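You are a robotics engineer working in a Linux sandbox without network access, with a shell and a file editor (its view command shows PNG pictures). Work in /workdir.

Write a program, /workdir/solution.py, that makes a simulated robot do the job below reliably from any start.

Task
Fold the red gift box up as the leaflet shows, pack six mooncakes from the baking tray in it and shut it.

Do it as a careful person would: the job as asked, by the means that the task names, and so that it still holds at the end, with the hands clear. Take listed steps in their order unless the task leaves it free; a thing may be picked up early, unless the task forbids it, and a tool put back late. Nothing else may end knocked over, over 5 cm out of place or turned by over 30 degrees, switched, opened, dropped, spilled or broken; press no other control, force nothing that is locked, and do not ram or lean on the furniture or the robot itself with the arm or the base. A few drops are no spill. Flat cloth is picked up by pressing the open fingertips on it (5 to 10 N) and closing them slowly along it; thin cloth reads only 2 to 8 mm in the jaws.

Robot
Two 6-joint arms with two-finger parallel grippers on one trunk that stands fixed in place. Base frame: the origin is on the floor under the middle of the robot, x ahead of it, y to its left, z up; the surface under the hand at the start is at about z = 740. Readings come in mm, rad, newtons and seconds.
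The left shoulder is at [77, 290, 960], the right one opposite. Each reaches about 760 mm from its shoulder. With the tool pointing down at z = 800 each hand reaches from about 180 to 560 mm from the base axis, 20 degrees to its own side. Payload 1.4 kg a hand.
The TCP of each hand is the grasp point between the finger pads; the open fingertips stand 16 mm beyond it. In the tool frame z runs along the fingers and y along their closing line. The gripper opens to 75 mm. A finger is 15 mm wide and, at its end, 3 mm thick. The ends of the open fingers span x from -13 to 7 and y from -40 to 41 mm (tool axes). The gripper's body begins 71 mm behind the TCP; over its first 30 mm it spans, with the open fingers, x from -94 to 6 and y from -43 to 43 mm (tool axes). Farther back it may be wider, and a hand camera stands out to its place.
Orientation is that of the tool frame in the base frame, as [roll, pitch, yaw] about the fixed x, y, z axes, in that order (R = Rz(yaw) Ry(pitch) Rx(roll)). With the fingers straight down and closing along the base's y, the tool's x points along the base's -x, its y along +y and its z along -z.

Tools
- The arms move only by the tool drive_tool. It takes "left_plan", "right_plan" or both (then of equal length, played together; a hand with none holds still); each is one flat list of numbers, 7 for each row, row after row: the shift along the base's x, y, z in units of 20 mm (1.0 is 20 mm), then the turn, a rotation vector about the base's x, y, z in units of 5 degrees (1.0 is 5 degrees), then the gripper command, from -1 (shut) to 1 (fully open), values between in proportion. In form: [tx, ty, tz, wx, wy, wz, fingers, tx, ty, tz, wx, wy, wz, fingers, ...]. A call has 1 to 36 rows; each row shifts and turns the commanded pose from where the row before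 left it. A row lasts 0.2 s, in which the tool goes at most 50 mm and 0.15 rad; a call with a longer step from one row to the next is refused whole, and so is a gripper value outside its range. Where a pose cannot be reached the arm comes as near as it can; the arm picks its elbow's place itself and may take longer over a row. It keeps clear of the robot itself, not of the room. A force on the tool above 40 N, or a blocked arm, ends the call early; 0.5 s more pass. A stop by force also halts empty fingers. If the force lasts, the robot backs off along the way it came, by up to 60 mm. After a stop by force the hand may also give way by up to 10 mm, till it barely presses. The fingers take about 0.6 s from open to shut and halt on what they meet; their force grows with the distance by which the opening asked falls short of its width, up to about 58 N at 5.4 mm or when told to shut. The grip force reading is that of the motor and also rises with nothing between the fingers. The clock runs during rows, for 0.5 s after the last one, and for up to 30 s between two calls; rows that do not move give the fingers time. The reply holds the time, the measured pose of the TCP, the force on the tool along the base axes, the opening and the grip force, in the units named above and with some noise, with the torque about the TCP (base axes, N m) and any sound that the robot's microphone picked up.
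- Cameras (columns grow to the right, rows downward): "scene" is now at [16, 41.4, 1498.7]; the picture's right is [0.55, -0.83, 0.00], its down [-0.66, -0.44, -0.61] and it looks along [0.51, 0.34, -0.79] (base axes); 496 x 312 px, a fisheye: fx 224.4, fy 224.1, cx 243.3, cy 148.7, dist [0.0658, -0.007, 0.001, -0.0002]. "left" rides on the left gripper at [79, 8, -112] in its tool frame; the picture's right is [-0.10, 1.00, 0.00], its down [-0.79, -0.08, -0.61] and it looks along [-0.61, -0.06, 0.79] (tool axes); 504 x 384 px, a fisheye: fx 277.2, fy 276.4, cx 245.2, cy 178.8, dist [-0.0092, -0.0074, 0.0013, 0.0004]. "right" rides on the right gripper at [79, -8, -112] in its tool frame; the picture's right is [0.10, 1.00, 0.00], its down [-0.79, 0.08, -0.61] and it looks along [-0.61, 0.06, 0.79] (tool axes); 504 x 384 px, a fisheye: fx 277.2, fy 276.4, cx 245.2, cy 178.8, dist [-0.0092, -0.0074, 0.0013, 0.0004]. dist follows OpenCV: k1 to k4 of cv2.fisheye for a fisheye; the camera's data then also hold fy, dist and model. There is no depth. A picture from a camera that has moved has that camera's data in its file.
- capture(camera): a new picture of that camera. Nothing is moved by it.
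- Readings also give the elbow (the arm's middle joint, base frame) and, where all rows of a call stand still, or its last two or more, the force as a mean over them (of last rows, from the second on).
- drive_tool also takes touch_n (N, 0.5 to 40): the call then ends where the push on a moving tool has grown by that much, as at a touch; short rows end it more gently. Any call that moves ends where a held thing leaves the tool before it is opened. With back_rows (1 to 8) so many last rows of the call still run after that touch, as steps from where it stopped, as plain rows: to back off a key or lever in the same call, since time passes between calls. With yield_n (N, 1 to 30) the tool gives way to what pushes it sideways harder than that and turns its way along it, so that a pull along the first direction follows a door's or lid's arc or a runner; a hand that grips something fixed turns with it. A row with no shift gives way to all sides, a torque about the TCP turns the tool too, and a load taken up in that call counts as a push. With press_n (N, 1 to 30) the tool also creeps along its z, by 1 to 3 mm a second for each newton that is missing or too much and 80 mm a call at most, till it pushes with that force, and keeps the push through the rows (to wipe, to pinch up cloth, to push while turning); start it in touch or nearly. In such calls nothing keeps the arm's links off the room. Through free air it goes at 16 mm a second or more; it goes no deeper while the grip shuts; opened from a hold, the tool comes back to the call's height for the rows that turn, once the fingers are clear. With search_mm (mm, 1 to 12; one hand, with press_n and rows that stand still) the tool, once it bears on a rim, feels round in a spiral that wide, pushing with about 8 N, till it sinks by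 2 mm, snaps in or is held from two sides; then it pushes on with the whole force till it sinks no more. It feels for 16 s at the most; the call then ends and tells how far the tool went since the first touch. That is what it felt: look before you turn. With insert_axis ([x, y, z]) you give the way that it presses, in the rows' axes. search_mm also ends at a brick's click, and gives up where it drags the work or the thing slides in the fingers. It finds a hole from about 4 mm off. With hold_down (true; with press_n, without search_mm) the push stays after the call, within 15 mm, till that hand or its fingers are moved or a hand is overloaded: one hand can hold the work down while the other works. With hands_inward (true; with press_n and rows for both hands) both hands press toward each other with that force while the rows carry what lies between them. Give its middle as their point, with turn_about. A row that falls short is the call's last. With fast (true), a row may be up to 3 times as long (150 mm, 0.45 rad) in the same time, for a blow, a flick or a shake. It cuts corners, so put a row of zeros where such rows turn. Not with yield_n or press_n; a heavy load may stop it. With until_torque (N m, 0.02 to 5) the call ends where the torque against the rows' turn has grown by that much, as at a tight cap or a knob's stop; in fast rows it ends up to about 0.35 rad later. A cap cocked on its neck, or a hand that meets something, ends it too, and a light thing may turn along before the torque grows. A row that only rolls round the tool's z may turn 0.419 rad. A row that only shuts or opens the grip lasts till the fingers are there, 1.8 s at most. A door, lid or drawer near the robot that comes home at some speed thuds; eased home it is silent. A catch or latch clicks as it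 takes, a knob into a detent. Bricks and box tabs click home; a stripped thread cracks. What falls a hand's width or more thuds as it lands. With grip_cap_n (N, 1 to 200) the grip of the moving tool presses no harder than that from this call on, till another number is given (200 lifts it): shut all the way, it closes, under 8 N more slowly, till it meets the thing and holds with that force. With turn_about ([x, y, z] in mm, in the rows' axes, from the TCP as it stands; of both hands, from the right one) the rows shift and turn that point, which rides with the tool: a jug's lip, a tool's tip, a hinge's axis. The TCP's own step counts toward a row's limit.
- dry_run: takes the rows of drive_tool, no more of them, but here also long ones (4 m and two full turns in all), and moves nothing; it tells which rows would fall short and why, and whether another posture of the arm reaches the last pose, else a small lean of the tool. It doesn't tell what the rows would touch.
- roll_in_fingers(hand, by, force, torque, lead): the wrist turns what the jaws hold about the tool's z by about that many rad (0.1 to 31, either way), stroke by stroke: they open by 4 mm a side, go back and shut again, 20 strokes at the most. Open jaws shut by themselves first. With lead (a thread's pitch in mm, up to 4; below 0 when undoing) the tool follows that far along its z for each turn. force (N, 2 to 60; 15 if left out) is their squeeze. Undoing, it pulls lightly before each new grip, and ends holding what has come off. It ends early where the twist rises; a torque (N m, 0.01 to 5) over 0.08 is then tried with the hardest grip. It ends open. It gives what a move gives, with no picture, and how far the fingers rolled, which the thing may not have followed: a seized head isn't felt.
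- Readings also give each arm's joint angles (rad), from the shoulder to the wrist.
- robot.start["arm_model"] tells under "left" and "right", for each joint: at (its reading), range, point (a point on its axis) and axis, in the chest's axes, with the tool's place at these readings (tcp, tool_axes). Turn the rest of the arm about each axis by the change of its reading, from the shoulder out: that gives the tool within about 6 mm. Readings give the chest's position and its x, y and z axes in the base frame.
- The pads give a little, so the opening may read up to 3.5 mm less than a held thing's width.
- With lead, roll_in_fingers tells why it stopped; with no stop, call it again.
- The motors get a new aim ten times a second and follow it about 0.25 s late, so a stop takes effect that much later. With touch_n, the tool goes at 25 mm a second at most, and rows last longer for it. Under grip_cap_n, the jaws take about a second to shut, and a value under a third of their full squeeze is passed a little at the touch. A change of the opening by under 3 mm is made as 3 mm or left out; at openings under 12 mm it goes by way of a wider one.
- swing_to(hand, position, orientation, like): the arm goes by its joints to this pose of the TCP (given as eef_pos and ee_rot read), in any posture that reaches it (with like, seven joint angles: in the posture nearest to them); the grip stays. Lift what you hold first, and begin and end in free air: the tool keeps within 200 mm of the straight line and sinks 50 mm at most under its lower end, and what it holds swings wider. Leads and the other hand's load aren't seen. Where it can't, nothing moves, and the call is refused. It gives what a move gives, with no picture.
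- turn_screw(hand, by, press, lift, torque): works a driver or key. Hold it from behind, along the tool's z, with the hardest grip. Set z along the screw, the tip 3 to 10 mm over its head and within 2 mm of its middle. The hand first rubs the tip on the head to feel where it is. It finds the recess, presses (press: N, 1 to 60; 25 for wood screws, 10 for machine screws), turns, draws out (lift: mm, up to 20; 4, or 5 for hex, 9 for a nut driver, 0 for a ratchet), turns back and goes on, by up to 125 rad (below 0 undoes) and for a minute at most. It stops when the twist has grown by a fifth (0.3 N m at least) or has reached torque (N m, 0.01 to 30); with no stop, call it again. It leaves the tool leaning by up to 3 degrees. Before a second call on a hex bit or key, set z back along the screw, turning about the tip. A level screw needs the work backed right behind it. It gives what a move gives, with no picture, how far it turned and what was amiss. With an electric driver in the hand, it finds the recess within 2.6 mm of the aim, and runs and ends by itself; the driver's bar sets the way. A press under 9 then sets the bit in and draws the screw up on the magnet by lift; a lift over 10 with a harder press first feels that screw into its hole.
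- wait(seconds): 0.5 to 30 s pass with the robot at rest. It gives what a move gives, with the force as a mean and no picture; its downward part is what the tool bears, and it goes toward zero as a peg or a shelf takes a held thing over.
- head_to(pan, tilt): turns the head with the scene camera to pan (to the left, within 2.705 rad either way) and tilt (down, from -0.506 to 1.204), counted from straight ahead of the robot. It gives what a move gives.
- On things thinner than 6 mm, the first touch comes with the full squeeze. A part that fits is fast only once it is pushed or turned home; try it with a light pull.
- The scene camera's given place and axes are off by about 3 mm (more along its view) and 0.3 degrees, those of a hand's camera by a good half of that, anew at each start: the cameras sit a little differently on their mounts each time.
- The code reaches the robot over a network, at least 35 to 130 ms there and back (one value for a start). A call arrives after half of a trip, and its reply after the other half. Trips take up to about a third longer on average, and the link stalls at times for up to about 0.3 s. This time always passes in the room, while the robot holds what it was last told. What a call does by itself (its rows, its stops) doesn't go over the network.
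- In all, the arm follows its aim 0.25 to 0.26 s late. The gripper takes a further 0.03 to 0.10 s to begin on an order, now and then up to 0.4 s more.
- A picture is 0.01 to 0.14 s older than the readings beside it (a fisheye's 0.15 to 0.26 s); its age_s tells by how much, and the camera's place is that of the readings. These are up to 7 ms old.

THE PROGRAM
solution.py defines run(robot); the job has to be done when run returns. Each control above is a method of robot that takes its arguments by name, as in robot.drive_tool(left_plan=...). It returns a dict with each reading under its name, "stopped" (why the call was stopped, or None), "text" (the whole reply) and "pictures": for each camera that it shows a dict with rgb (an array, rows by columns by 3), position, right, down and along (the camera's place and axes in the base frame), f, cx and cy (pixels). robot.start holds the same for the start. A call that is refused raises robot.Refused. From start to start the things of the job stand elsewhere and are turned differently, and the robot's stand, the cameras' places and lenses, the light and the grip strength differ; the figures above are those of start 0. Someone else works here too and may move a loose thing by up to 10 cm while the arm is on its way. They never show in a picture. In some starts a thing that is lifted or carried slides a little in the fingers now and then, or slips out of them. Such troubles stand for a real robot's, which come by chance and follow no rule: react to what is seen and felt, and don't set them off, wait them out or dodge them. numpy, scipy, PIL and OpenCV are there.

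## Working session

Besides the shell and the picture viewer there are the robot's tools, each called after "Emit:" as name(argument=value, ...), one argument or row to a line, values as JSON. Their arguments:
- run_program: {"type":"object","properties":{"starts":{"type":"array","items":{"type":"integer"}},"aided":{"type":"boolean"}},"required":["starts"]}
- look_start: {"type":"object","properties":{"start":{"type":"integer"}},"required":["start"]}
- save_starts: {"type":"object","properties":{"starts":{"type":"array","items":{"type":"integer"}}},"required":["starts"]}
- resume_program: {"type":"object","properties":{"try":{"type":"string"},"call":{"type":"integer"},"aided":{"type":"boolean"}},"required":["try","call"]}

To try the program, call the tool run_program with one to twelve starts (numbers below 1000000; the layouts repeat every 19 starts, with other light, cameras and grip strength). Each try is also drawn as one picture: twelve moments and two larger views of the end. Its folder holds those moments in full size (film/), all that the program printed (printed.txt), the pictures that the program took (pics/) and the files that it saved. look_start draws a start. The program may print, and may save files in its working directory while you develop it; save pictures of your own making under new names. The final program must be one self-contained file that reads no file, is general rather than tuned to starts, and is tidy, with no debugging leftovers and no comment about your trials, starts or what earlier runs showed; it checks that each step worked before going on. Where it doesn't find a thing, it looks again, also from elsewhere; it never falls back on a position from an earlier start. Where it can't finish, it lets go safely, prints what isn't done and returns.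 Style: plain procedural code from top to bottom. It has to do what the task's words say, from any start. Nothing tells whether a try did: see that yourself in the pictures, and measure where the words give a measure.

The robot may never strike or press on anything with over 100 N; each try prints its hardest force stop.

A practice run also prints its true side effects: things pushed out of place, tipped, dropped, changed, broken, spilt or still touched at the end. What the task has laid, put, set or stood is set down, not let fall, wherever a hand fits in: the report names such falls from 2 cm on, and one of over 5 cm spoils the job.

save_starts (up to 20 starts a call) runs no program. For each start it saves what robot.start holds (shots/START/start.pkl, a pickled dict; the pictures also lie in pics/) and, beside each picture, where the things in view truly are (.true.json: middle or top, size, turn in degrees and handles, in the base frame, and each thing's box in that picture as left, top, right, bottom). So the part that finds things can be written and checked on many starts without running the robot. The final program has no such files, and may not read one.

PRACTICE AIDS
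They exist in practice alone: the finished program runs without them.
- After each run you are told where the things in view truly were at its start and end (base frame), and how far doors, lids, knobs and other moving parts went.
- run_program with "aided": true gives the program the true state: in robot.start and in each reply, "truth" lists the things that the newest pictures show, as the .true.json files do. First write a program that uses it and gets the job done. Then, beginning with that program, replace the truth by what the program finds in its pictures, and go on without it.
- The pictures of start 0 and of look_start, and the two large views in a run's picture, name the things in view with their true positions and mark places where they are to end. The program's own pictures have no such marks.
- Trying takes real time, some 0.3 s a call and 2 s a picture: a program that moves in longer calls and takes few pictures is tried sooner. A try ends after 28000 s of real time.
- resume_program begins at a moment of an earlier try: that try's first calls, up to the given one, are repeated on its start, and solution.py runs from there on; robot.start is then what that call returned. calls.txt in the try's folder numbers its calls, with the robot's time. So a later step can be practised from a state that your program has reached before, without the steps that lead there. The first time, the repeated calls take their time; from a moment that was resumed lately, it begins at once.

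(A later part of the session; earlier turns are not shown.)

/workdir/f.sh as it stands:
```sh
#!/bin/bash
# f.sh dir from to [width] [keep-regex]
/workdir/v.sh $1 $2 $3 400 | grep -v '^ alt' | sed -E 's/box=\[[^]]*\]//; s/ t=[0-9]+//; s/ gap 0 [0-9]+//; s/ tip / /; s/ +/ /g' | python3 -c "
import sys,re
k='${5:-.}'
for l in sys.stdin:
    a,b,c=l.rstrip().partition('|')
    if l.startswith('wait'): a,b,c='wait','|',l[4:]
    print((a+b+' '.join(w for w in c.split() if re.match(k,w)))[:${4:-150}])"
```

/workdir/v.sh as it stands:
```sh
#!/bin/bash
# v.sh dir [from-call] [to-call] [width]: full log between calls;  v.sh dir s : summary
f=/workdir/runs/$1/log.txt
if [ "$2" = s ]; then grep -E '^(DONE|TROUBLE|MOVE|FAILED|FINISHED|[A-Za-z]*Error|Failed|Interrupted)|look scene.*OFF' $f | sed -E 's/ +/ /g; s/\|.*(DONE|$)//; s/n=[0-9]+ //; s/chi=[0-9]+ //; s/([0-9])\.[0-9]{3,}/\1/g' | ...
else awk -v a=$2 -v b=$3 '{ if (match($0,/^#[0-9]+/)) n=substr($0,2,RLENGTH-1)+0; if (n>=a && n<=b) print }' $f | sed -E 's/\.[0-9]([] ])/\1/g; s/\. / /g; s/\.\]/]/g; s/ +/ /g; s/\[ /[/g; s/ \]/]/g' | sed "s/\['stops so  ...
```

```bash
cd /workdir/src; cat p2_belief.py; sed -n 1,400p p4_vision.py | sed -n 150,400p
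```

```text
# ---------------------------------------------------------------- what the program knows

# One Gaussian belief holds the box's pose, its creases, the seat of the head's camera and what
# each arm's readings hide.  Every picture refines it.
BOX, BENDS, HEAD = slice(0, 6), slice(6, 20), slice(20, 26)
ARMS = {"left": slice(26, 68), "right": slice(68, 110)}
SHAPE = ["x", "y", "z", "roll", "pitch", "yaw", *CREASES]
S = SimpleNamespace()
FLEX = 0.09


def begin(robot):
    S.robot, S.now = robot, robot.start
    S.arm = {h: arm_from(h, robot.start["arm_model"][h], np.array(robot.start["chest position"])) for h in HANDS}
    S.aim = {h: read_pose(h) for h in HANDS}
    S.gap = {h: S.now[h + "_finger_gap"] for h in HANDS}
    S.sense = {h: np.zeros(6) for h in HANDS}
    S.goal = {h: None for h in HANDS}
    S.blocks, S.things, S.cakes, S.packed, S.clicks, S.setbacks, S.refusals = {}, {}, {}, [], 0, 0, 0
    S.unseen, S.finished, S.tries, S.guesses, S.gaze = {}, set(), Counter(), [], None
    S.holding, S.worked = set(), set()
    S.mean = np.r_[350, 150, TABLE, np.zeros(23), ARM_USUAL, ARM_USUAL]
    S.cov = np.diag(np.r_[100, 100, 0.05, 0.01, 0.01, 45, [0.3] * 14, 2.5, 2.5, 4, 0.3, 0.3, 0.3, ARM_SPREAD, ARM_SPREAD] ** 2)


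def read_pose(hand):
    return pose(Rotation.from_euler("xyz", S.now[hand + "_ee_rot"]).as_matrix(), S.now[hand + "_eef_pos"])


def read_joints(hand):
    return joints_for(S.arm[hand], read_pose(hand))


def tool_pose(hand):
    """The true pose of the tool.  Under load the links flex by a share of what the joints give."""
    arm, q = S.arm[hand], read_joints(hand)
    strain = joints_for(arm, S.aim[hand]) - q
    strain -= np.clip(strain, -1, 1)
    flexed = nudged(read_pose(hand), difference(chain(arm, q - FLEX * strain)[0], chain(arm, q)[0]))
    return true_tool(arm, q, flexed, S.sense[hand], S.mean[ARMS[hand]])


def box_pose(values=None):
    x, y, z, roll, pitch, yaw = S.mean[BOX] if values is None else values
    return pose(turn(Z, yaw) @ from_rotvec([roll, pitch, 0]), (x, y, z))


def bends():
    return dict(zip(CREASES, S.mean[BENDS]))


def box_place():
    """The box's x, y and yaw."""
    return S.mean[[0, 1, 5]]


def expect(changes, spread):
    """Replace some entries of the belief by fresh guesses."""
    for name, value in changes.items():
        index = SHAPE.index(name)
        S.cov[index, :] = S.cov[:, index] = 0
        S.mean[index], S.cov[index, index] = value, (spread / 2 if name == "yaw" else spread) ** 2


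def shape_with(changes):
    """The box's pose and creases as believed, but for these changes."""
    return np.array([changes.get(name, value) for name, value in zip(SHAPE, S.mean)])


DOUBLE_WALL = {"top": 90, "inner": 89, "left front ear": 90, "right front ear": 90}


def locked(name):
    """Whether a crease is held fast inside the double wall."""
    return S.clicks >= 2 and name in DOUBLE_WALL


def doubt(name, by):
    """Grow less sure of one entry of the belief, up to a limit."""
    index = SHAPE.index(name)
    if locked(name):
        expect({name: DOUBLE_WALL[name]}, 1)
    else:
        S.cov[index, index] += np.clip(64 - S.cov[index, index], 0, by ** 2)


def box_may_have_moved(by):
    for name, spread in (("x", by), ("y", by), ("yaw", by / 2.5)):
        doubt(name, spread)


def ask(control, **options):
    """Call one of the robot's controls, and listen for the clicks of the box's tabs."""
    try:
        reply = getattr(S.robot, control)(**options)
    except S.robot.Refused as refusal:
        raise Interrupted(f"the robot refuses: {refusal}")
    S.clicks += str(reply.get("heard")).count("click")
    S.calls += 1; S.last = reply if 'truth' in reply else S.last  #D
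    if reply.get("heard"): log('HEARD', S.calls, reply["heard"])  #D
    return reply


def act(control, **options):
    """Make the robot move or wait, and note its readings.  The remainder of an arm's error fades as the arm moves."""
    before = {h: read_joints(h) for h in HANDS}
    S.now = ask(control, **options)
    for h in HANDS:
        moved = read_joints(h) - before[h]
        S.sense[h] = np.clip(S.sense[h] + moved / 0.3, -1, 1)
        keep = np.exp(-np.linalg.norm(moved) / 40)
        rest = np.arange(110)[ARMS[h]][REST]
        S.mean[rest] *= keep
        S.cov[rest, :] *= keep
        S.cov[:, rest] *= keep
        S.cov[rest, rest] += (1 - keep ** 2) * ARM_SPREAD[REST] ** 2


def learn(error, spread):
    """Update the belief by one measurement: error() tells how far the belief is off it."""
    mean, now = S.mean, error()
    slope = np.zeros(len(mean))
    for i, step in enumerate(0.05 * np.eye(len(mean))):
        S.mean = mean + step
        slope[i] = (error() - now) / 0.05
    gain = S.cov @ slope / (slope @ S.cov @ slope + spread ** 2)
    S.mean, S.cov = mean - gain * now, S.cov - np.outer(gain, slope @ S.cov)


def fingertips(hand):
    """The true corners of both fingers' ends."""
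    half = S.now[hand + "_finger_gap"] / 2
    return carry(tool_pose(hand), [(x, s * y, TIP) for x in (-6, 6) for s in (1, -1) for y in (half, half + 2)])


def tip_in_box(hand):
    """Where the middle between the fingers' ends is, in the box frame."""
    return carry(inverse(box_pose()) @ tool_pose(hand), TIP * Z)


def rests_on(hand, level):
    """Learn from a hand whose lowest fingertip bears on something this high above the table."""
    learn(lambda: fingertips(hand)[:, 2].min() - TABLE - level, 0.8)
    z = np.where(line, CARD / 2, np.where(half_width > 0, CARD, 0))
    pixels = project(view, point(EDGE_PLACE, z))
    clear, outline = np.linalg.norm(along - centre, axis=1) > 0.08, True
    for s, covered in ((-1.5, 1), (1.5, 0), (3.5, 0)):
        outline &= at_pixels(card, 2 * (pixels + s * normal) + 0.5, outside=2) == covered
        clear &= at_pixels(view.hidden.view(np.uint8), pixels + s * normal, outside=1) == 0
    shown = line & in_sight(view, panels, middle) & ~bordered(panels, point(EDGE_PLACE + 4.5 * EDGE_OUT, CARD / 2))
    outline &= ~line & (cdist(pixels, pixels[shown]) > np.abs(half_width[shown]) + 5).all(1)
    good = clear & (shown | outline)
    return EDGE_PANEL[good], np.c_[EDGE_PLACE, z][good], pixels[good], normal[good], line[good]


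def find_lines(view, pixels, normals, reach):
    """Along each normal, the nearest tan line within reach: offset, and whether found."""
    s = np.arange(-np.ceil(reach.max()) - 4, np.ceil(reach.max()) + 5)
    across = pixels[:, None] + s[None, :, None] * normals[:, None]
    strength = np.mean([at_pixels(view.lines, across + k * normals[:, None, ::-1] * (1, -1), 1) for k in (-2, 0, 2)], 0)
    score = np.where((strength > LINE) & (np.abs(s) <= reach[:, None]), np.sqrt(np.abs(strength)) / (1 + (s / reach[:, None]) ** 2), 0)
    best = np.clip(score.argmax(1), 4, len(s) - 5)
    window = strength[np.arange(len(best))[:, None], best[:, None] + np.arange(-4, 5)]
    weights = np.maximum(window - 0.5 * window.max(1, keepdims=True), 0) + 1e-6
    return s[best] + weights @ np.arange(-4, 5) / weights.sum(1), score.max(1) > 0


def find_edges(view, pixels, normals, reach):
    """Along each normal, the nearest place within reach where red card ends: offset, and whether found."""
    s = np.arange(-np.ceil(reach.max()) - 3, np.ceil(reach.max()) + 3.1, 0.5)
    line = pixels[:, None] + s[None, :, None] * normals[:, None]
    r, g, b = (at_pixels(view.smooth[..., i], line, 1, np.nan) for i in range(3))
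    red, hidden = r - g, at_pixels(view.hidden.view(np.uint8), line, outside=1) > 0
    share = red / (r + 8)
    ends = (share[:, :-10] > 0.36) & (g - b < 0.5 * red)[:, :-10] & (red[:, 10:] < 0.45 * red[:, :-10]) & (share[:, 10:] < 0.27)
    ends &= ~hidden[:, 10:] & ~hidden[:, :-10] & (np.abs(s[5:-5]) <= reach[:, None])
    score = np.where(ends, np.nan_to_num(red[:, 4:-6] - red[:, 6:-4]) / (1 + (s[5:-5] / reach[:, None]) ** 2), 0)
    best = score.argmax(1)
    window = red[np.arange(len(best))[:, None], best[:, None] + np.arange(11)]
    inside = (window - window[:, -1:]) / (window[:, :1] - window[:, -1:] + 1e-6)
    offset = s[best] - 0.25 + 0.5 * np.clip(inside, -0.2, 1.2).sum(1)
    return np.nan_to_num(offset), (score.max(1) > 0) & np.isfinite(offset)


def fit_box(view):
    """Fit camera pose, box pose and creases to the box's outline in a picture, starting from the belief."""
    view.pose = start = camera_pose(view, S.mean)
    link = np.zeros((26, 110))
    link[6:, :20] = np.eye(20)
    for i in np.arange(110)[HEAD if view.name == "scene" else ARMS[view.name]]:
        link[:6, i] = difference(camera_pose(view, S.mean + 0.1 * np.eye(110)[i]), start) / 0.1
    prior = link @ S.cov @ link.T + 1e-6 * np.eye(26)
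    firm, spread, y = np.linalg.inv(prior), prior, np.zeros(26)

    def place(y):
        view.pose = nudged(start, y[:6])
        return placed_panels(S.mean[BOX] + y[6:12], S.mean[BENDS] + y[12:])
    for shrink in (1, 0.7, 0.5, 0.35, 0.2, 0.1, 0, 0):
        panel, local, pixels, normals, line = edge_points(view, place(y))
        if len(panel) < 12:
            view.pose = start
            return None
        jac = np.empty((len(panel), 26))
        for i in range(26):
            moved = project(view, on_panels(place(y + 0.05 * np.eye(26)[i])[panel], local))
            jac[:, i] = ((moved - pixels) * normals).sum(1) / 0.05
        unsure = np.sqrt(np.einsum("ni,ij,nj->n", jac, spread + shrink ** 2 * prior, jac))
        reach = np.clip(2.5 * unsure, 2.5, 40)
        offset, found = np.where(line, find_lines(view, pixels, normals, reach), find_edges(view, pixels, normals, reach))
        step = np.zeros(26)
        for scale in (1, 0.5, 0.25, 0.15):
            weight = found / (1 + ((offset - jac @ step) / np.maximum(scale * reach, 0.5)) ** 2) ** 2
            information = (jac.T * weight) @ jac
            spread = np.linalg.inv(firm + information)
            step = spread @ (jac.T @ (weight * offset) - firm @ y)
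        y = y + step
    place(y)
    agree = (found > 0) & (np.abs(offset - jac @ step) < 1.2 + 0.6 * line)
    return SimpleNamespace(y=y, gain=S.cov @ link.T @ firm, shrink=prior - spread, agree=agree, panel=panel,
                           pixels=pixels, line=line, surprise=y @ firm @ y)


def accept(fit):
    S.mean = S.mean + fit.gain @ fit.y
    S.cov = S.cov - fit.gain @ fit.shrink @ fit.gain.T
    S.cov = (S.cov + S.cov.T) / 2


def finger_rims(gap):
    """Points on the outline of both fingers as their own camera sees it (tool frame), and the way along it."""
    rims = []
    for s in (1, -1):
        corners = np.array([(6, 22, -50), (6, 7, -13), (6, 1.7, TIP), (6, 0, TIP), (-6, 0, TIP), (-28, 0, -13)])
        corners = (corners + (0, gap / 2, 0)) * (1, s, 1)
        for i, count in ((0, 6), (1, 12), (4, 12)):
            a, b = corners[i], corners[i + 1]
            rims += [(a + t * (b - a), s * unit(b - a)) for t in np.linspace(0.15, 0.85, count)]
    return np.array(rims)[:, 0], np.array(rims)[:, 1]


def fit_fingers(view):
    """Learn how the camera sits on its hand from the fingers' outline against the red card."""
    index = np.arange(110)[ARMS[view.name]][SEAT]
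    points, along = finger_rims(S.now[view.name + "_finger_gap"])
    prior, y, mount = S.cov[np.ix_(index, index)], np.zeros(6), inverse(view.read) @ view.given

    def pixels(y, points):
        lens = SimpleNamespace(**{**vars(view), "pose": mount @ nudged(np.eye(4), S.mean[index] + y)})
        return project(lens, points)
    bare = SimpleNamespace(smooth=view.smooth, hidden=np.zeros_like(view.hidden))
    for reach in (9, 5, 2.5):
        here = pixels(y, points)
        inward = unit((pixels(y, points + along) - here)[:, ::-1] * (1, -1))
        offset, found = find_edges(bare, here, inward, np.full(len(here), reach))
        jac = np.transpose([((pixels(y + 0.05 * e, points) - here) * inward).sum(1) / 0.05 for e in np.eye(6)])
        weight = found / (1 + (2 * offset / reach) ** 2) ** 2
        spread = np.linalg.inv(np.linalg.inv(prior) + (jac.T * weight) @ jac)
        y = y + spread @ (jac.T @ (weight * offset) - np.linalg.solve(prior, y))
    if found.sum() > 15:
        accept(SimpleNamespace(y=y, gain=S.cov[:, index] @ np.linalg.inv(prior), shrink=prior - spread))


def search_box(view):
    """Roughly where on the table the box is, with its creases as believed, by the red area it covers."""
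    small = view.red[::2, ::2].astype(np.float32) - 0.5
    small[view.hidden[::2, ::2]] = 0
    points = []
    for place, panel in zip(panel_poses(bends()).values(), PANELS.values()):
        low, high = panel.outline.min(0), panel.outline.max(0)
        grid = np.mgrid[low[0] + 4:high[0]:16, low[1] + 4:high[1]:16].reshape(2, -1).T
        grid = grid[[cv2.pointPolygonTest(panel.outline.astype(np.float32), tuple(p), False) > 0 for p in grid]]
        points.append(carry(place, np.c_[grid, np.zeros(len(grid))]))
    points = np.vstack(points)
    best = (-np.inf, None)
    places = np.mgrid[150:640:12, -150:480:12].reshape(2, -1).T
    for yaw in range(-60, 110, 5):
        cloud = points @ turn(Z, yaw).T + TABLE * Z
        score = at_pixels(small, project(view, cloud[None] + np.c_[places, 0 * places[:, 0]][:, None]) / 2).sum(1)
        best = max(best, (score.max(), (*places[score.argmax()], yaw)))
    return dict(zip(("x", "y", "yaw"), best[1]))


def misfit(view, shape):
    """How much tells against the box having this pose and these creases, in square mm: card where there is none,
    red where no card is, and tan lines that are missing."""
    panels = placed_panels(shape[BOX], shape[BENDS])
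    card = box_silhouette(view, panels)
    *_, pixels, _, line = edge_points(view, panels, card)
    card = cv2.blur(25 * card, (5, 5))[::2, ::2]
    wrong = np.count_nonzero(np.where(card == 25, ~view.warm, (card == 0) & view.red) & ~view.hidden)
    lines = np.where(at_pixels(view.near_line.view(np.uint8), pixels[line]), -1, 1).sum()
    return wrong * (np.linalg.norm(view.given[:3, 3] - view.subject) / view.focal[0]) ** 2 + 25 * lines


def suppose(view, belief, changes):
    """What becomes of a belief with these guesses put in and the box fitted anew, and how well it suits the picture."""
    S.mean, S.cov = belief.mean.copy(), belief.cov.copy()
    expect(changes, 8)
    fit = fit_box(view)
    if fit:
        accept(fit)
    view.pose = camera_pose(view, S.mean)
    return SimpleNamespace(mean=S.mean, cov=S.cov, misfit=misfit(view, S.mean) + (15 * fit.surprise if fit else 0),
                           agreement=fit.agree.mean() if fit else 0, fit=fit)


def sightings(fit, panels):
    """For the edge samples of these panels, whether each was found where the fit has it."""
    return fit.agree[np.isin(fit.panel, [list(PANELS).index(name) for name in panels])]


def rim_points(panels):
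    return on_panels(panels[EDGE_PANEL], np.c_[EDGE_PLACE, np.zeros(len(EDGE_PLACE))])


def other_angles(view, fit):
    """For panels whose edges are not where they are believed, the two best changes of a single crease."""
    astray = [name for name in CREASES if 3 * np.count_nonzero(~sightings(fit, [name])) > max(len(sightings(fit, [name])), 8)]
    now, options = bends(), []
    for name in {*astray, *(PANELS[name].parent for name in astray)} & S.worked - {"floor", "top"}:
        shapes = {angle: shape_with({name: angle}) for angle in range(-45 if "ear" in name else 0, 121, 5) if not locked(name)}
        options += sorted((misfit(view, shape) + 2 * abs(angle - now[name]), name, angle) for angle, shape in shapes.items()
                          if rim_points(placed_panels(shape[BOX], shape[BENDS]))[:, 2].min() > TABLE - 8)[:1]
    return [{name: angle} for _, name, angle in sorted(options) if abs(angle - now[name]) > 2][:2]


def to_be_seen(changes):
    """Note for changed creases how many of their edge samples must yet be seen."""
    hidden = DOUBLE_WALL if bends()["front"] > 78 else ()
    S.unseen.update({name: 8 for name in CREASES if name in changes and PANELS[name].parent not in changes and name not in hidden})


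FRONT_SPRUNG = [{"front": 52, "top": top, "inner": inner} for top, inner in ((0, 0), (54, 5), (54, 28), (54, 60))]


def recognise(view):
    """Find the box in a picture and learn from it, though it may have been moved, have sprung open or be in another of
    the guessed states.  Returns the share of its edges that was found."""
    S.view, view.subject, prior = view, S.mean[:3], SimpleNamespace(mean=S.mean, cov=S.cov)
    guesses = S.guesses + FRONT_SPRUNG * int(S.clicks < 2 and ("inner" in S.worked or bends()["top"] > 20))
    best, changes = suppose(view, prior, {}), {}
    for _ in range(5):
        if not best.fit or best.agreement > 0.985:
            break
        S.mean, view.pose = best.mean, camera_pose(view, best.mean)
        options = [guess for guess in guesses if guess and not guess.keys() & changes.keys()]
        options += [search_box(view)] if view.name == "scene" and best.agreement < 0.8 and "x" not in changes else []
        options += other_angles(view, best.fit) if best.agreement > 0.45 else []
        trials = [(suppose(view, prior, {**changes, **option}), option) for option in options]
        trial, option = min(trials, key=lambda pair: pair[0].misfit, default=(best, {}))
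        if option: log('   alt', round(best.misfit), round(best.agreement, 2), '->', round(trial.misfit), round(trial.agreement, 2), {k: round(v) for k, v in option.items()})  #D
        if trial.misfit > best.misfit - 150:
            break
        best, changes = trial, {**changes, **option}
    S.mean, S.cov = prior.mean, prior.cov
    if best.agreement > 0.65:
        S.mean, S.cov = best.mean, best.cov
        to_be_seen(changes)
        for name in S.unseen:
            found = sightings(best.fit, with_children(name))
            S.unseen[name] -= (2 * found.sum() - len(found)) / (4 if view.name == "scene" else 1)
        S.unseen = {name: min(count, 8) for name, count in S.unseen.items() if count > 0}
    view.pose = camera_pose(view, S.mean)
    trace("seen", best.fit, view)  #D
    return best.agreement if best.fit else 0.8


def look(name):
    view = take_picture(name)
    if name != "scene" and S.now[name + "_finger_gap"] > 70:
        fit_fingers(view)
    return recognise(view)


CAKES, CAKE_WIDTH, CAKE_HEIGHT = 6, 49.0, 25.0
AROUND = np.array([turn(Z, a)[0] for a in range(0, 360, 15)])


def cake_scores(view, orange, feet):
    """How well the orange pixels show the outline of a cake that stands on each of these points."""
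    ring = feet[:, None] + 24 * AROUND
    far = ((ring - view.pose[:3, 3]) * AROUND).sum(-1) > 0
    inner, outer, top = (at_pixels(orange, project(view, feet[:, None] + radius * AROUND + height * Z), 1, np.nan)
                         for radius, height in ((19, CAKE_HEIGHT * far[..., None]), (28, CAKE_HEIGHT * far[..., None]), (12, CAKE_HEIGHT)))
    edge = inner * (1 - outer)
    seen = np.isfinite(edge).sum(1)
    return np.where(seen > 14, np.nansum(edge, 1) / (seen + 1) * np.nan_to_num(top, nan=0.8).mean(1) ** 2, 0)


def find_cakes(view):
    """The points on which mooncakes stand."""
    r, g, b = np.moveaxis(view.smooth, 2, 0)
    hue = (g - b) / (r - b + 1e-3)
    warm = (r - b > 0.4 * r + 4) & (hue > 0.24)
```

```bash
cd /workdir; ls runs/096_start48 runs/096_start48/pics | head -40; ls runs/096_start48/pics | tail -40; tail -60 runs/096_start48/calls.txt | cut -c1-150
```

```text
runs/096_start48:
calls.txt
film
film.png
pics
printed.txt
solution.py

runs/096_start48/pics:
000_left.json
000_left.png
000_right.json
000_right.png
000_scene.json
000_scene.png
003_scene.json
003_scene.png
004_scene.json
004_scene.png
005_left.json
005_left.png
007_left.json
007_left.png
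010_left.json
010_left.png
014_right.json
014_right.png
016_right.json
016_right.png
019_scene.json
019_scene.png
022_left.json
022_left.png
026_left.json
026_left.png
028_scene.json
028_scene.png
031_left.json
031_left.png
036_right.json
792_left.json
792_left.png
793_scene.json
793_scene.png
804_right.json
804_right.png
814_left.json
814_left.png
818_scene.json
818_scene.png
820_left.json
820_left.png
831_right.json
831_right.png
835_scene.json
835_scene.png
837_left.json
837_left.png
848_right.json
848_right.png
852_scene.json
852_scene.png
854_left.json
854_left.png
865_right.json
865_right.png
869_scene.json
869_scene.png
871_left.json
871_left.png
883_right.json
883_right.png
887_scene.json
887_scene.png
889_left.json
889_left.png
900_right.json
900_right.png
904_scene.json
904_scene.png
810 1751.9 s drive_tool
811 1752.7 s drive_tool
812 1755.7 s drive_tool
813 1755.7 s capture
814 1761.0 s drive_tool
815 1763.0 s drive_tool
816 1766.2 s drive_tool
817 1766.2 s capture
818 1786.5 s drive_tool
819 1786.6 s capture
820 1787.4 s dry_run
821 1789.5 s drive_tool
822 1790.6 s drive_tool
823 1791.6 s drive_tool
824 1792.5 s drive_tool
825 1793.5 s drive_tool
826 1794.4 s drive_tool
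827 1795.2 s drive_tool
828 1795.9 s drive_tool
829 1798.9 s drive_tool
830 1799.0 s capture
831 1804.2 s drive_tool
832 1806.0 s drive_tool
833 1813.7 s drive_tool
834 1813.8 s capture
835 1824.1 s drive_tool
836 1824.1 s capture
837 1824.5 s dry_run
838 1826.5 s drive_tool
839 1828.0 s drive_tool
840 1829.2 s drive_tool
841 1830.3 s drive_tool
842 1831.5 s drive_tool
843 1832.2 s drive_tool
844 1833.8 s drive_tool
845 1834.5 s drive_tool
846 1835.3 s drive_tool
847 1840.9 s drive_tool
848 1841.0 s capture
849 1849.2 s drive_tool
850 1850.9 s drive_tool
851 1854.5 s drive_tool
852 1854.6 s capture
853 1867.3 s drive_tool
854 1867.3 s capture
855 1867.7 s dry_run
856 1869.7 s drive_tool
857 1871.2 s drive_tool
858 1872.4 s drive_tool
859 1873.6 s drive_tool
860 1874.7 s drive_tool
861 1876.3 s drive_tool
862 1877.0 s drive_tool
863 1877.8 s drive_tool
864 1883.4 s drive_tool
865 1883.4 s capture
866 1891.6 s drive_tool
867 1893.3 s drive_tool
868 1897.5 s drive_tool
869 1897.5 s capture
```

```bash
cd /workdir; cat runs/096_start48/printed.txt | cut -c1-150 | head -20; ls runs/096_start48/pics/*.png | sed 's/.*\///' | tail -48 | tr '\n' ' '; python3 - <<'E'
from PIL import Image
import glob
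fs=sorted(glob.glob('runs/096_start48/pics/*.png'))
names=['820_left','831_right','835_scene']
sel=[f for f in fs if int(f.split('/')[-1][:3])>=735 and int(f.split('/')[-1][:3])<=790]
print(sel)
E
```

```text
Broken off while folding the right back ear in: a stroke was cut short.
Broken off while folding the right back ear in: a stroke was cut short.
Broken off while shutting the lid: a panel has moved.
Broken off while shutting the lid: a panel has moved.
Broken off while shutting the lid: a panel has moved.
Broken off while shutting the lid: a panel has moved.
Broken off while shutting the lid: a panel has moved.
Broken off while shutting the lid: a panel has moved.
Broken off while shutting the lid: a panel has moved.
Broken off while shutting the lid: a panel has moved.
Broken off while shutting the lid: a panel has moved.
Stopped: shutting the lid did not work.  Not done: shutting the lid, pressing the lid down
633_right.png 635_scene.png 637_right.png 647_right.png 651_right.png 653_scene.png 655_left.png 663_left.png 664_scene.png 668_left.png 670_scene.png 672_right.png 682_right.png 688_right.png 690_scene.png 692_left.png 703_right.png 713_left.png 734_scene.png 736_left.png 738_scene.png 740_left.png 751_right.png 755_scene.png 757_left.png 776_right.png 786_left.png 790_scene.png 792_left.png 793_scene.png 804_right.png 814_left.png 818_scene.png 820_left.png 831_right.png 835_scene.png 837_left.png 848_right.png 852_scene.png 854_left.png 865_right.png 869_scene.png 871_left.png 883_right.png 887_scene.png 889_left.png 900_right.png 904_scene.png ['runs/096_start48/pics/736_left.png', 'runs/096_start48/pics/738_scene.png', 'runs/096_start48/pics/740_left.png', 'runs/096_start48/pics/751_right.png', 'runs/096_start48/pics/755_scene.png', 'runs/096_start48/pics/757_left.png',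 'runs/096_start48/pics/776_right.png', 'runs/096_start48/pics/786_left.png', 'runs/096_start48/pics/790_scene.png']
```

```bash
cd /workdir; cat src/p3_move.py; cat src/dev.py
```

```text
# ---------------------------------------------------------------- moving

LAG = np.array([0.22, 0.72, 0.55, 0.6, 0.58, 0.45])      # degrees that friction holds each joint back
GIVE = np.array([0.72, 0.72, 0.72, 5.7, 5.7, 5.7])      # degrees that each joint yields per N m


def step_to(tool, gap=None, push=(0, 0, 0), speed=110, angles=None, then=None, cost=0, guessed=False, held=0):
    """A waypoint: true tool pose, opening, force to press with there (N), speed on the way (mm/s), the creases that
    have changed by then, a function of the hand to call on arrival, how ill the pose suits its purpose, and whether
    the force is only a guess at what it takes to get there."""
    return SimpleNamespace(tool=tool, gap=gap, push=np.array(push, float), speed=speed, angles=angles or {}, then=then,
                           cost=cost, guessed=guessed, width=max(gap or 0, held))


def joints_to_reach(hand, tool):
    """The joint readings at which the tool truly has this pose."""
    arm, hidden = S.arm[hand], S.mean[ARMS[hand]]
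    q = joints_for(arm, tool)
    for _ in range(2):
        read = chain(arm, q)[0]
        q = joints_for(arm, nudged(tool, difference(read, true_tool(arm, q, read, S.sense[hand], hidden))))
    return q


def aim_for(hand, q, sense, push):
    """The pose to command so that the soft arm comes to rest at q, pressing with this force."""
    arm = S.arm[hand]
    tool, points, axes = chain(arm, q)
    torque = np.cross(axes, carry(tool, TIP * Z) - points) @ push / 1000
    return within_range(arm, q + LAG * sense + (1 + FLEX) * GIVE * torque)


def within_range(arm, q):
    return chain(arm, np.clip(q, np.maximum(arm.range[:, 0] + 1.2, (-180, -180, 17, -180, -180, -180)), arm.range[:, 1] - 1.2))[0]


def rows_through(hand, waypoints, counts):
    """Commanded poses and openings, one for each row, along the waypoints."""
    last = S.goal[hand] or step_to(tool_pose(hand))
    q, sense, gap, rows = read_joints(hand), S.sense[hand].copy(), S.gap[hand], []
    for point, count in zip(waypoints, counts):
        step, gap_end = difference(point.tool, last.tool), gap if point.gap is None else point.gap
        for t in np.arange(1, count + 1) / count:
            before, q = q, joints_to_reach(hand, nudged(last.tool, t * step))
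            sense = np.clip(sense + (q - before) / 0.15, -1, 1)
            rows.append((aim_for(hand, q, sense, last.push + t * (point.push - last.push)), gap + t * (gap_end - gap)))
        last, gap = point, gap_end
    return rows


def play(rows, **options):
    """Play rows of commanded poses and openings, given for one hand or both.  Returns how many were played in full."""
    steps = {}
    for hand, sequence in rows.items():
        poses = [S.aim[hand]] + [aim for aim, _ in sequence]
        steps[hand] = [difference(b, a) for a, b in zip(poses, poses[1:])]
    plans, sources = {hand: [] for hand in rows}, []
    for i in range(len(steps[hand])):
        pieces = int(max(max(np.linalg.norm(s[i][:3]) / 48, np.linalg.norm(s[i][3:]) / 8.3) for s in steps.values())) + 1
        sources += [i] * pieces
        for hand in rows:
            opening = np.clip(rows[hand][i][1] / 37.5 - 1, -1, 1)
            plans[hand] += [[*(steps[hand][i][:3] / 20 / pieces), *(steps[hand][i][3:] / 5 / pieces), opening]] * pieces
    for first in range(0, len(sources), 36):
        act("drive_tool", **{h + "_plan": np.ravel(p[first:first + 36]).tolist() for h, p in plans.items()}, **options)
        if S.now["stopped"] or "out of reach" in S.now["text"]:
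            for hand in HANDS if S.now["stopped"] else rows:
                S.aim[hand] = read_pose(hand)
                S.gap[hand] = S.gap[hand] if hand in S.holding or S.now[hand + "_grip_force"] > 2 else S.now[hand + "_finger_gap"]
            trace("drive", S.now, rows)  #D
            row = re.search(r"row (\d+)", S.now["stopped"] or "")
            return sources[min(first + (int(row[1]) - 1 if row else 0), len(sources) - 1)]
    for hand, sequence in rows.items():
        S.aim[hand], S.gap[hand] = sequence[-1]
    trace("drive", S.now, rows)  #D
    return len(steps[hand])


def send(rows, **options):
    """Play rows, and tell whether they ran to their end.  Card that slips off fingers which were not meant to hold it
    ends a call, too; then both hands take up their work again."""
    idle = {hand: (S.aim[hand], S.gap[hand]) for hand in HANDS}
    for _ in range(4):
        count, played = len(next(iter(rows.values()))), play(rows, **options)
        stop = S.now["stopped"] or ""
        if played == count:
            return True
        if "left the tool" not in stop or any(f"({hand} hand)" in stop for hand in S.holding):
            break
        rows, options = {hand: rows.get(hand, [idle[hand]] * count)[played:] for hand in HANDS}, {}
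    S.goal = {hand: None if stop or hand in rows else goal for hand, goal in S.goal.items()}
    return False


def move(paths, **options):
    """Take one hand or both through their waypoints, in step with each other."""
    counts = []
    for i in range(len(next(iter(paths.values())))):
        need = 1
        for hand, path in paths.items():
            last = path[i - 1] if i else S.goal[hand] or step_to(tool_pose(hand))
            step = difference(path[i].tool, last.tool)
            gap = next((p.gap for p in path[:i][::-1] if p.gap is not None), S.gap[hand])
            squeeze = 0 if path[i].gap is None else abs(path[i].gap - gap)
            far = max(np.linalg.norm(step[:3]), 3.2 * np.linalg.norm(step[3:]), squeeze, 2 * np.linalg.norm(path[i].push - last.push))
            need = max(need, int(np.ceil(far / (0.2 * path[i].speed))))
        counts.append(need)
    rows = {hand: rows_through(hand, path, counts) for hand, path in paths.items()}
    for hand, path in paths.items():
        S.goal[hand] = path[-1]
    return send(rows, **options)


def allowed(hand, path):
    """Ask the robot whether it would play a path, with the other arm where it is."""
    aims = [S.aim[hand]] + [aim for aim, _ in rows_through(hand, path, [1] * len(path))][:36]
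    rows = [[*(difference(b, a) / (20, 20, 20, 5, 5, 5)), -1] for a, b in zip(aims, aims[1:])]
    text = ask("dry_run", **{hand + "_plan": np.ravel(rows).tolist()})["text"]
    if "fall short" in text: log('DRY', text[:200])  #D
    S.refusals += "other arm" in text
    return "fall short" not in text


def go(hand, *waypoints, **options):
    return move({hand: list(waypoints)}, **options)


def tip_error(hand, point):
    return carry(tool_pose(hand), TIP * Z) - carry(point.tool, TIP * Z)


def got_there(hand):
    """Whether the hand has reached its waypoint, rather than landed on something."""
    error = tip_error(hand, S.goal[hand])
    return bool(error[2] < 9 and np.linalg.norm(error) < 15)


def recall_aim(hand):
    """A stop leaves the commanded pose unknown by some millimetres.  In free air, the readings tell where it is."""
    if np.linalg.norm(tip_error(hand, S.goal[hand])) > 4:
        log('RECALL', hand, tip_error(hand, S.goal[hand]))  #D
        S.aim[hand] = nudged(S.aim[hand], 0.85 * difference(aim_for(hand, read_joints(hand), S.sense[hand], np.zeros(3)), S.aim[hand]))


def settle(hand):
    """In free air: creep joint by joint until the tool is where it was sent."""
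    arm, goal = S.arm[hand], S.goal[hand]
    for _ in range(4):
        if np.linalg.norm(tip_error(hand, goal) * (1, 1, 0.4)) < 1.5:
            return
        q = read_joints(hand)
        aimed = joints_for(arm, S.aim[hand])
        error = joints_to_reach(hand, goal.tool) - q
        lead = aimed - q
        against = np.maximum(0.55 * LAG - lead * np.sign(error), 0)
        ahead = aimed + np.where(np.abs(error) > 0.06, error + against * np.sign(error), 0)
        send({hand: [(within_range(arm, ahead), S.gap[hand])] * 2})

# ---------------------------------------------------------------- development only
import pickle, os, time, traceback
np.set_printoptions(precision=1, suppress=True, linewidth=220)
LOG = open('log.txt', 'w')
TRUE_NAMES = {'front wall': 'front', 'wall top': 'top', 'inner wall': 'inner', 'back wall': 'back', 'lid': 'lid', 'left lid wing': 'left wing', 'right lid wing': 'right wing'}
def log(*a):
    print(*a, file=LOG, flush=True)
def truth(reply=None):
    out = {}
    for t in (reply or S.last).get('truth', []):
        n = t['name']
        if n == 'red gift box': out['box'] = (*t['centre'], t['yaw'] + 90, t['tilt'])
        elif n.startswith('red gift box ') and 'now' in t:
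            n = n[13:]; n = TRUE_NAMES.get(n, n)
            out[n if n in CREASES else 'flap'] = t['now']
    return out
def short(n): return ''.join(w[0] for w in n.split()) if ' ' in n else n
def tstr(t=None):
    t = t or truth()
    return ' '.join(f"{short(k)}={np.round(v).astype(int)}" for k, v in t.items() if k == 'box' or abs(v - (S.seen.get(k, 0))) >= 1.5 or (S.goal['left'] and k in S.goal['left'].angles) or (S.goal['right'] and k in S.goal['right'].angles))
S.calls = 0; S.seen = {}; S.stepwise = 0; S.marks = 0; S.last = {}
def notes(a): return [l[:120] for l in a['text'].split('\n') if not l.startswith(('stops so far', 'time', 'left_', 'right_', 'chest', 'head pan', 'left joints', 'right joints')) and l.strip()]
def trace(kind, a, b):
    if kind == 'drive':
        B = inverse(box_pose())
        for h in b:
            tip = carry(B @ tool_pose(h), TIP * Z); g = S.goal[h]
            e = tip - carry(B @ g.tool, TIP * Z) if g else 0
            log(f"#{S.calls} t={a['time']:.0f} {h[0]} tip", tip, 'e', e, [round(v) for k, v in g.angles.items() if k in CREASES] if g else '', 'F', B[:3, :3] @ a[h + '_contact_force'], 'gap', a[h + '_finger_gap'], a[h + '_grip_force'], a['stopped'] or '', '|', tstr(), notes(a) or '')
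    elif kind == 'picture':
        b.call = S.calls; b.truth = truth(a); b.cakes = [t['centre'] for t in a.get('truth', []) if t['name'] == 'mooncake']
        pickle.dump(({k: v for k, v in vars(b).items() if k not in ('smooth', 'red', 'warm', 'rgb', 'hidden')}, np.packbits(b.hidden), S.mean, S.cov.astype(np.float32), cv2.imencode('.png', b.rgb)[1]), open(f'w{S.calls:03d}_{b.name}.pkl', 'wb'))
    elif kind == 'seen':
        fit, view = a, b; t = view.truth
        im = cv2.resize(view.rgb[:, :, ::-1], None, fx=2, fy=2, interpolation=cv2.INTER_CUBIC)
        cs, _ = cv2.findContours(view.hidden.astype(np.uint8), cv2.RETR_LIST, cv2.CHAIN_APPROX_NONE)
        cv2.drawContours(im, [c * 2 for c in cs], -1, (200, 100, 0), 1)
        if fit is not None:
            for p, ok in zip(fit.pixels, fit.agree): cv2.circle(im, tuple(np.round(2 * p + .5).astype(int)), 1, (0, 255, 0) if ok else (255, 0, 255), -1)
            off = ' '.join(f'{short(k)}={v:.0f}/{t[k]:.0f}' for k, v in bends().items() if k in t and abs(v - t[k]) > 4)
            log(f"#{view.call} look {view.name} n={len(fit.agree)} ok={fit.agree.mean():.2f} chi={fit.surprise:.0f} mis={misfit(view, S.mean):.0f} box", box_place(), 'err', box_place() - np.array(t['box'])[[0, 1, 3]] if 'box' in t else '', 'OFF ' + off if off else '', '|', tstr(t).partition(']')[2] if t else '')
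            if view.name == 'scene': S.seen.update(t)
        cv2.putText(im, f'#{view.call}', (5, 25), 0, .8, (0, 255, 255), 2)
        cv2.imwrite(f'v{view.call:03d}_{view.name}.jpg', im)
def checkpoint(what):
    S.marks += 1
    pickle.dump({k: v for k, v in vars(S).items() if k not in ('robot', 'view', 'blocks', 'goal')}, open(f'state_{S.calls}.pkl', 'wb'))
    log('DONE', what, 'call', S.calls, 't', round(S.now['time']), '|', ' '.join(f'{short(k)}={v:.0f}' for k, v in S.seen.items() if k != 'box' and abs(v) > 2))
def load_state(robot, path):
    S.unseen, S.finished, S.tries, S.guesses, S.holding, S.worked = {}, set(), Counter(), [], set(), set(CREASES); S.refusals = 0; vars(S).update(pickle.load(open(path, 'rb'))); S.robot = robot; S.blocks = {}; S.goal = {h: None for h in HANDS}
def show(best):
    c,h,st,ho=best
    if h is None: return 'NONE'
    d=lambda r: f"z{np.round(r[:,2],1)}x{np.round(r[:,0],1)}"
    rot=box_pose()[:3,:3].T@st()[2].tool[:3,:3]
    rim=[tuple(map(int,a)) for a in st.args if isinstance(a,tuple) and len(a)==2 and not isinstance(a[0],str)]
    return f"{c:4.0f} {st.func.__name__[:-5]} {h[0]} {rim[0] if rim else ''} {d(rot)}" + (f" hold {ho.args[:1+(ho.func is clamp_path)]} {d(ho.args[1+(ho.func is clamp_path)])}" if ho else '')
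_carry_out = carry_out
def carry_out(hand, stroke, hold, touched):
    log('PLAN', show((0, hand, stroke, hold))); _carry_out(hand, stroke, hold, touched)
def peek(cam='scene'):
    ask('capture', camera=cam); log('peek', tstr())
def run(robot):
    global STOP_AT
    try:
        import json
        if robot.start['time'] > 0:
            path, STOP_AT, stepwise, done = min(json.load(open('/workdir/tmp/resume.json')).items(), key=lambda e: abs(float(e[0]) - robot.start['time']))[1]
            load_state(robot, path); S.stepwise = stepwise
            for step in job_steps()[:done]: S.finished.add(step.what)
            S.tries = Counter(); [doubt(n, 0) for n in CREASES]
        else:
            begin(robot); survey()
        work_through(job_steps())
        log('FINISHED')
    except Exception: log(traceback.format_exc()[-700:]); log('FAILED'); clear_hands()
STOP_AT = None
```

```bash
cd /workdir; python3 - <<'E'
from PIL import Image
import glob
d='runs/096_start48/pics/'
names=['690_scene','692_left','703_right','713_left','734_scene','738_scene','740_left','751_right','755_scene']
W=Image.new('RGB',(504*3,384*3))
for i,n in enumerate(names):
    W.paste(Image.open(d+n+'.png'),((i%3)*504,(i//3)*384))
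W.save('tmp/m.jpg',quality=88)
E
sed -n 690,760p runs/096_start48/calls.txt | tr '\n' ';' | sed 's/ s drive_tool/d/g'
```

```text
690 1507.1d;691 1507.8d;692 1508.6d;693 1510.8d;694 1515.3 s wait;695 1517.3d;696 1520.3d;697 1523.5d;698 1525.9d;699 1525.9 s capture;700 1543.7d;701 1543.7 s capture;702 1548.8d;703 1548.9 s capture;704 1560.2d;705 1560.2 s capture;706 1560.6 s dry_run;707 1562.6d;708 1563.7d;709 1565.3d;710 1566.8d;711 1568.1d;712 1569.0d;713 1569.8d;714 1570.7d;715 1574.0d;716 1574.0 s capture;717 1579.3d;718 1581.2d;719 1584.6d;720 1584.6 s capture;721 1595.5d;722 1595.6 s capture;723 1595.9 s dry_run;724 1597.9d;725 1599.1d;726 1600.3d;727 1601.5d;728 1602.6d;729 1603.4d;730 1604.1d;731 1605.3d;732 1606.0d;733 1606.8d;734 1607.5d;735 1608.3d;736 1609.0d;737 1609.8d;738 1610.6d;739 1611.3d;740 1614.3d;741 1614.4 s capture;742 1616.8 s dry_run;743 1618.2d;744 1619.4d;745 1620.5d;746 1624.1d;747 1624.9d;748 1625.6d;749 1626.4d;750 1628.8d;751 1628.8 s capture;752 1634.2d;753 1636.0d;754 1638.3d;755 1638.4 s capture;756 1648.5d;757 1648.6 s capture;758 1649.9 s capture;759 1650.3 s dry_run;760 1652.2d;
```

View /workdir/tmp/m.jpg

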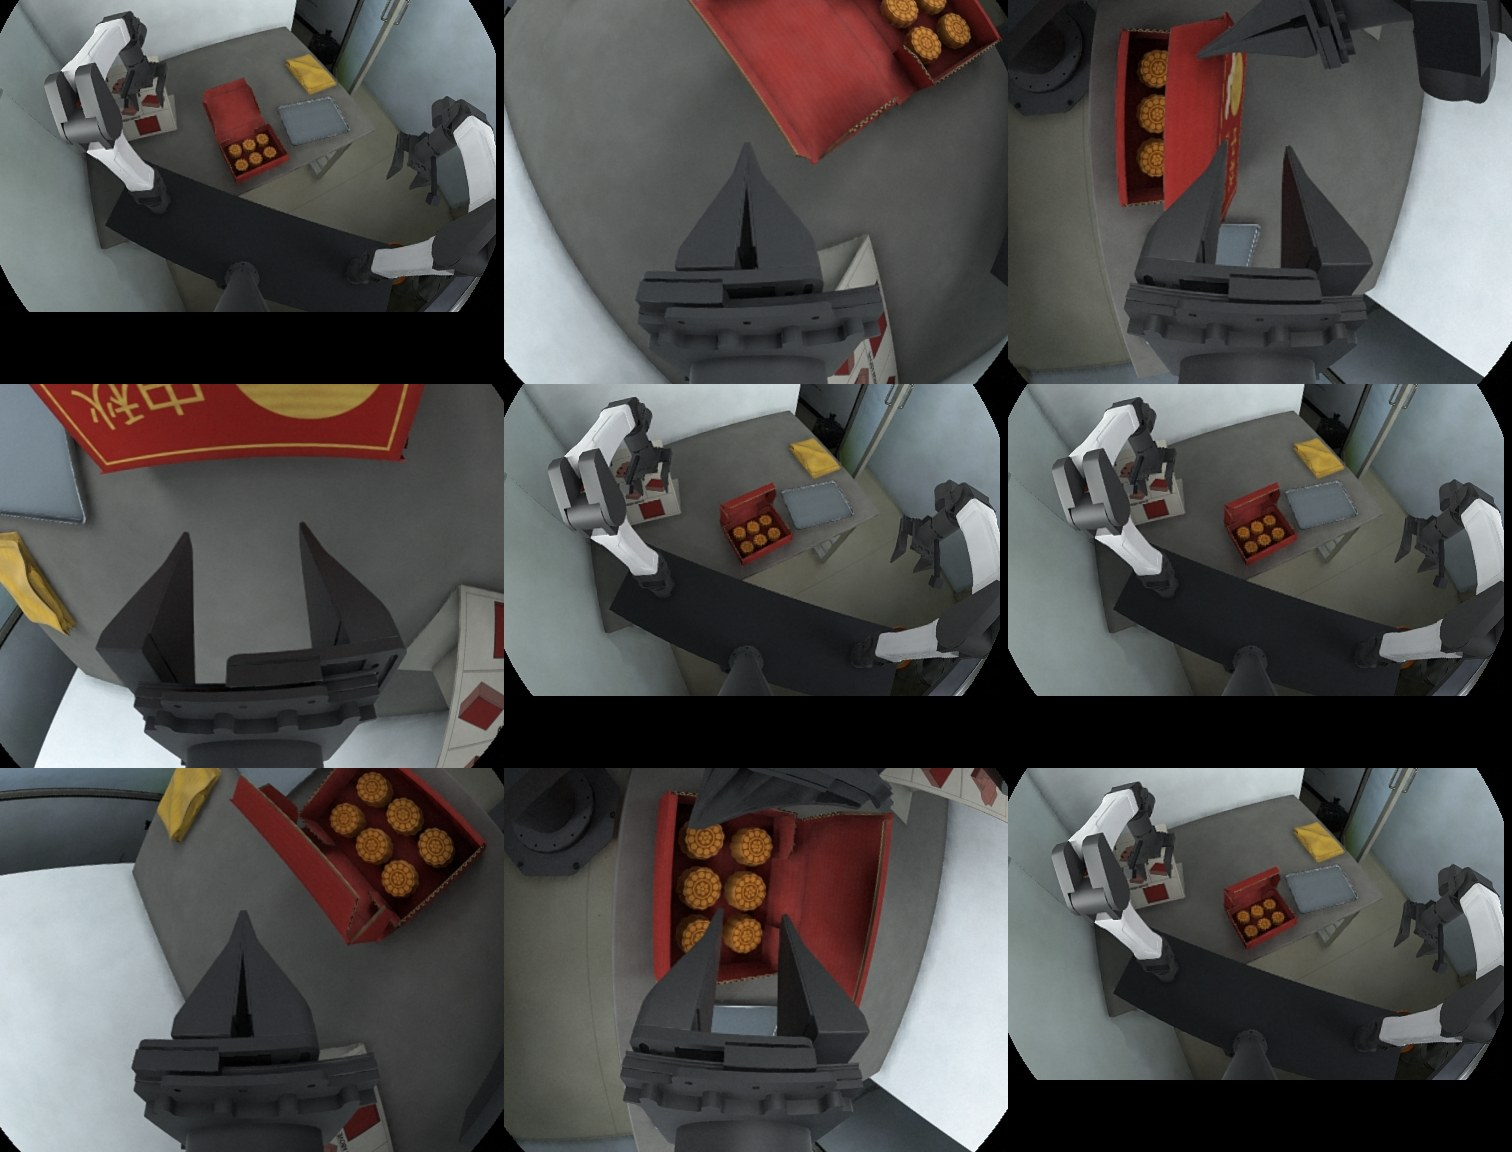

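```bash
cd /workdir; cat runs/096_start51/printed.txt | cut -c1-100 | uniq -c; ls runs/096_start51/pics/*.png | sed 's/.*\///; s/.png//' | tail -56 | tr '\n' ' '; grep -n "wait" runs/096_start51/calls.txt | tail -3;  grep -c dry_run runs/096_start51/calls.txt; tail -1 runs/096_start51/calls.txt
```

```text
      9 Broken off while shutting the lid: a panel has moved.
      1 Stopped: shutting the lid did not work.  Not done: shutting the lid, pressing the lid down
616_left 624_left 625_scene 633_left 635_scene 637_right 648_right 652_right 654_scene 656_left 667_right 677_left 694_scene 696_left 707_right 711_scene 713_left 718_left 720_scene 722_left 733_right 744_left 748_scene 750_left 761_right 765_scene 767_left 778_right 782_scene 784_left 795_right 799_scene 801_right 806_right 808_scene 810_left 815_left 817_scene 819_left 830_right 833_scene 835_left 846_right 850_scene 852_left 863_right 867_scene 869_right 874_right 876_scene 878_right 883_right 885_scene 887_left 898_right 901_scene 462:462 1042.2 s wait
479:479 1088.2 s wait
655:655 1462.4 s wait
60
867 2083.1 s capture
```

```bash
cd /workdir; python3 - <<'E'
from PIL import Image
import glob
d='runs/096_start51/pics/'
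names=['654_scene','656_left','667_right','677_left','694_scene','707_right','722_left','733_right','744_left']
W=Image.new('RGB',(504*3,384*3))
for i,n in enumerate(names):
    W.paste(Image.open(d+n+'.png'),((i%3)*504,(i//3)*384))
W.save('tmp/m.jpg',quality=88)
E
ls runs | grep -E "^09[0-5]"| tr '\n' ' '; ./f.sh 095_start38 0 0 | head -0; grep -n "shutting" runs/095_start38/log.txt
```

```text
090_start23 091_start27 092_start27 093_start27 094_start21 094_start22 094_start26 094_start27 094_start28 094_start33 094_start34 094_start35 094_start36 094_start37 095_start38 095_start39 095_start40 095_start41 095_start43 095_start45 095_start46 095_start47 095_start53 095_start54 714:===== shutting the lid
754:DONE shutting the lid call 651 t 1461 | lfe=90 ls=90 lbe=86 front=90 top=80 inner=99 lw=102 rs=90 flap=85 lid=95 back=88 rw=100 rbe=86 rfe=90
```

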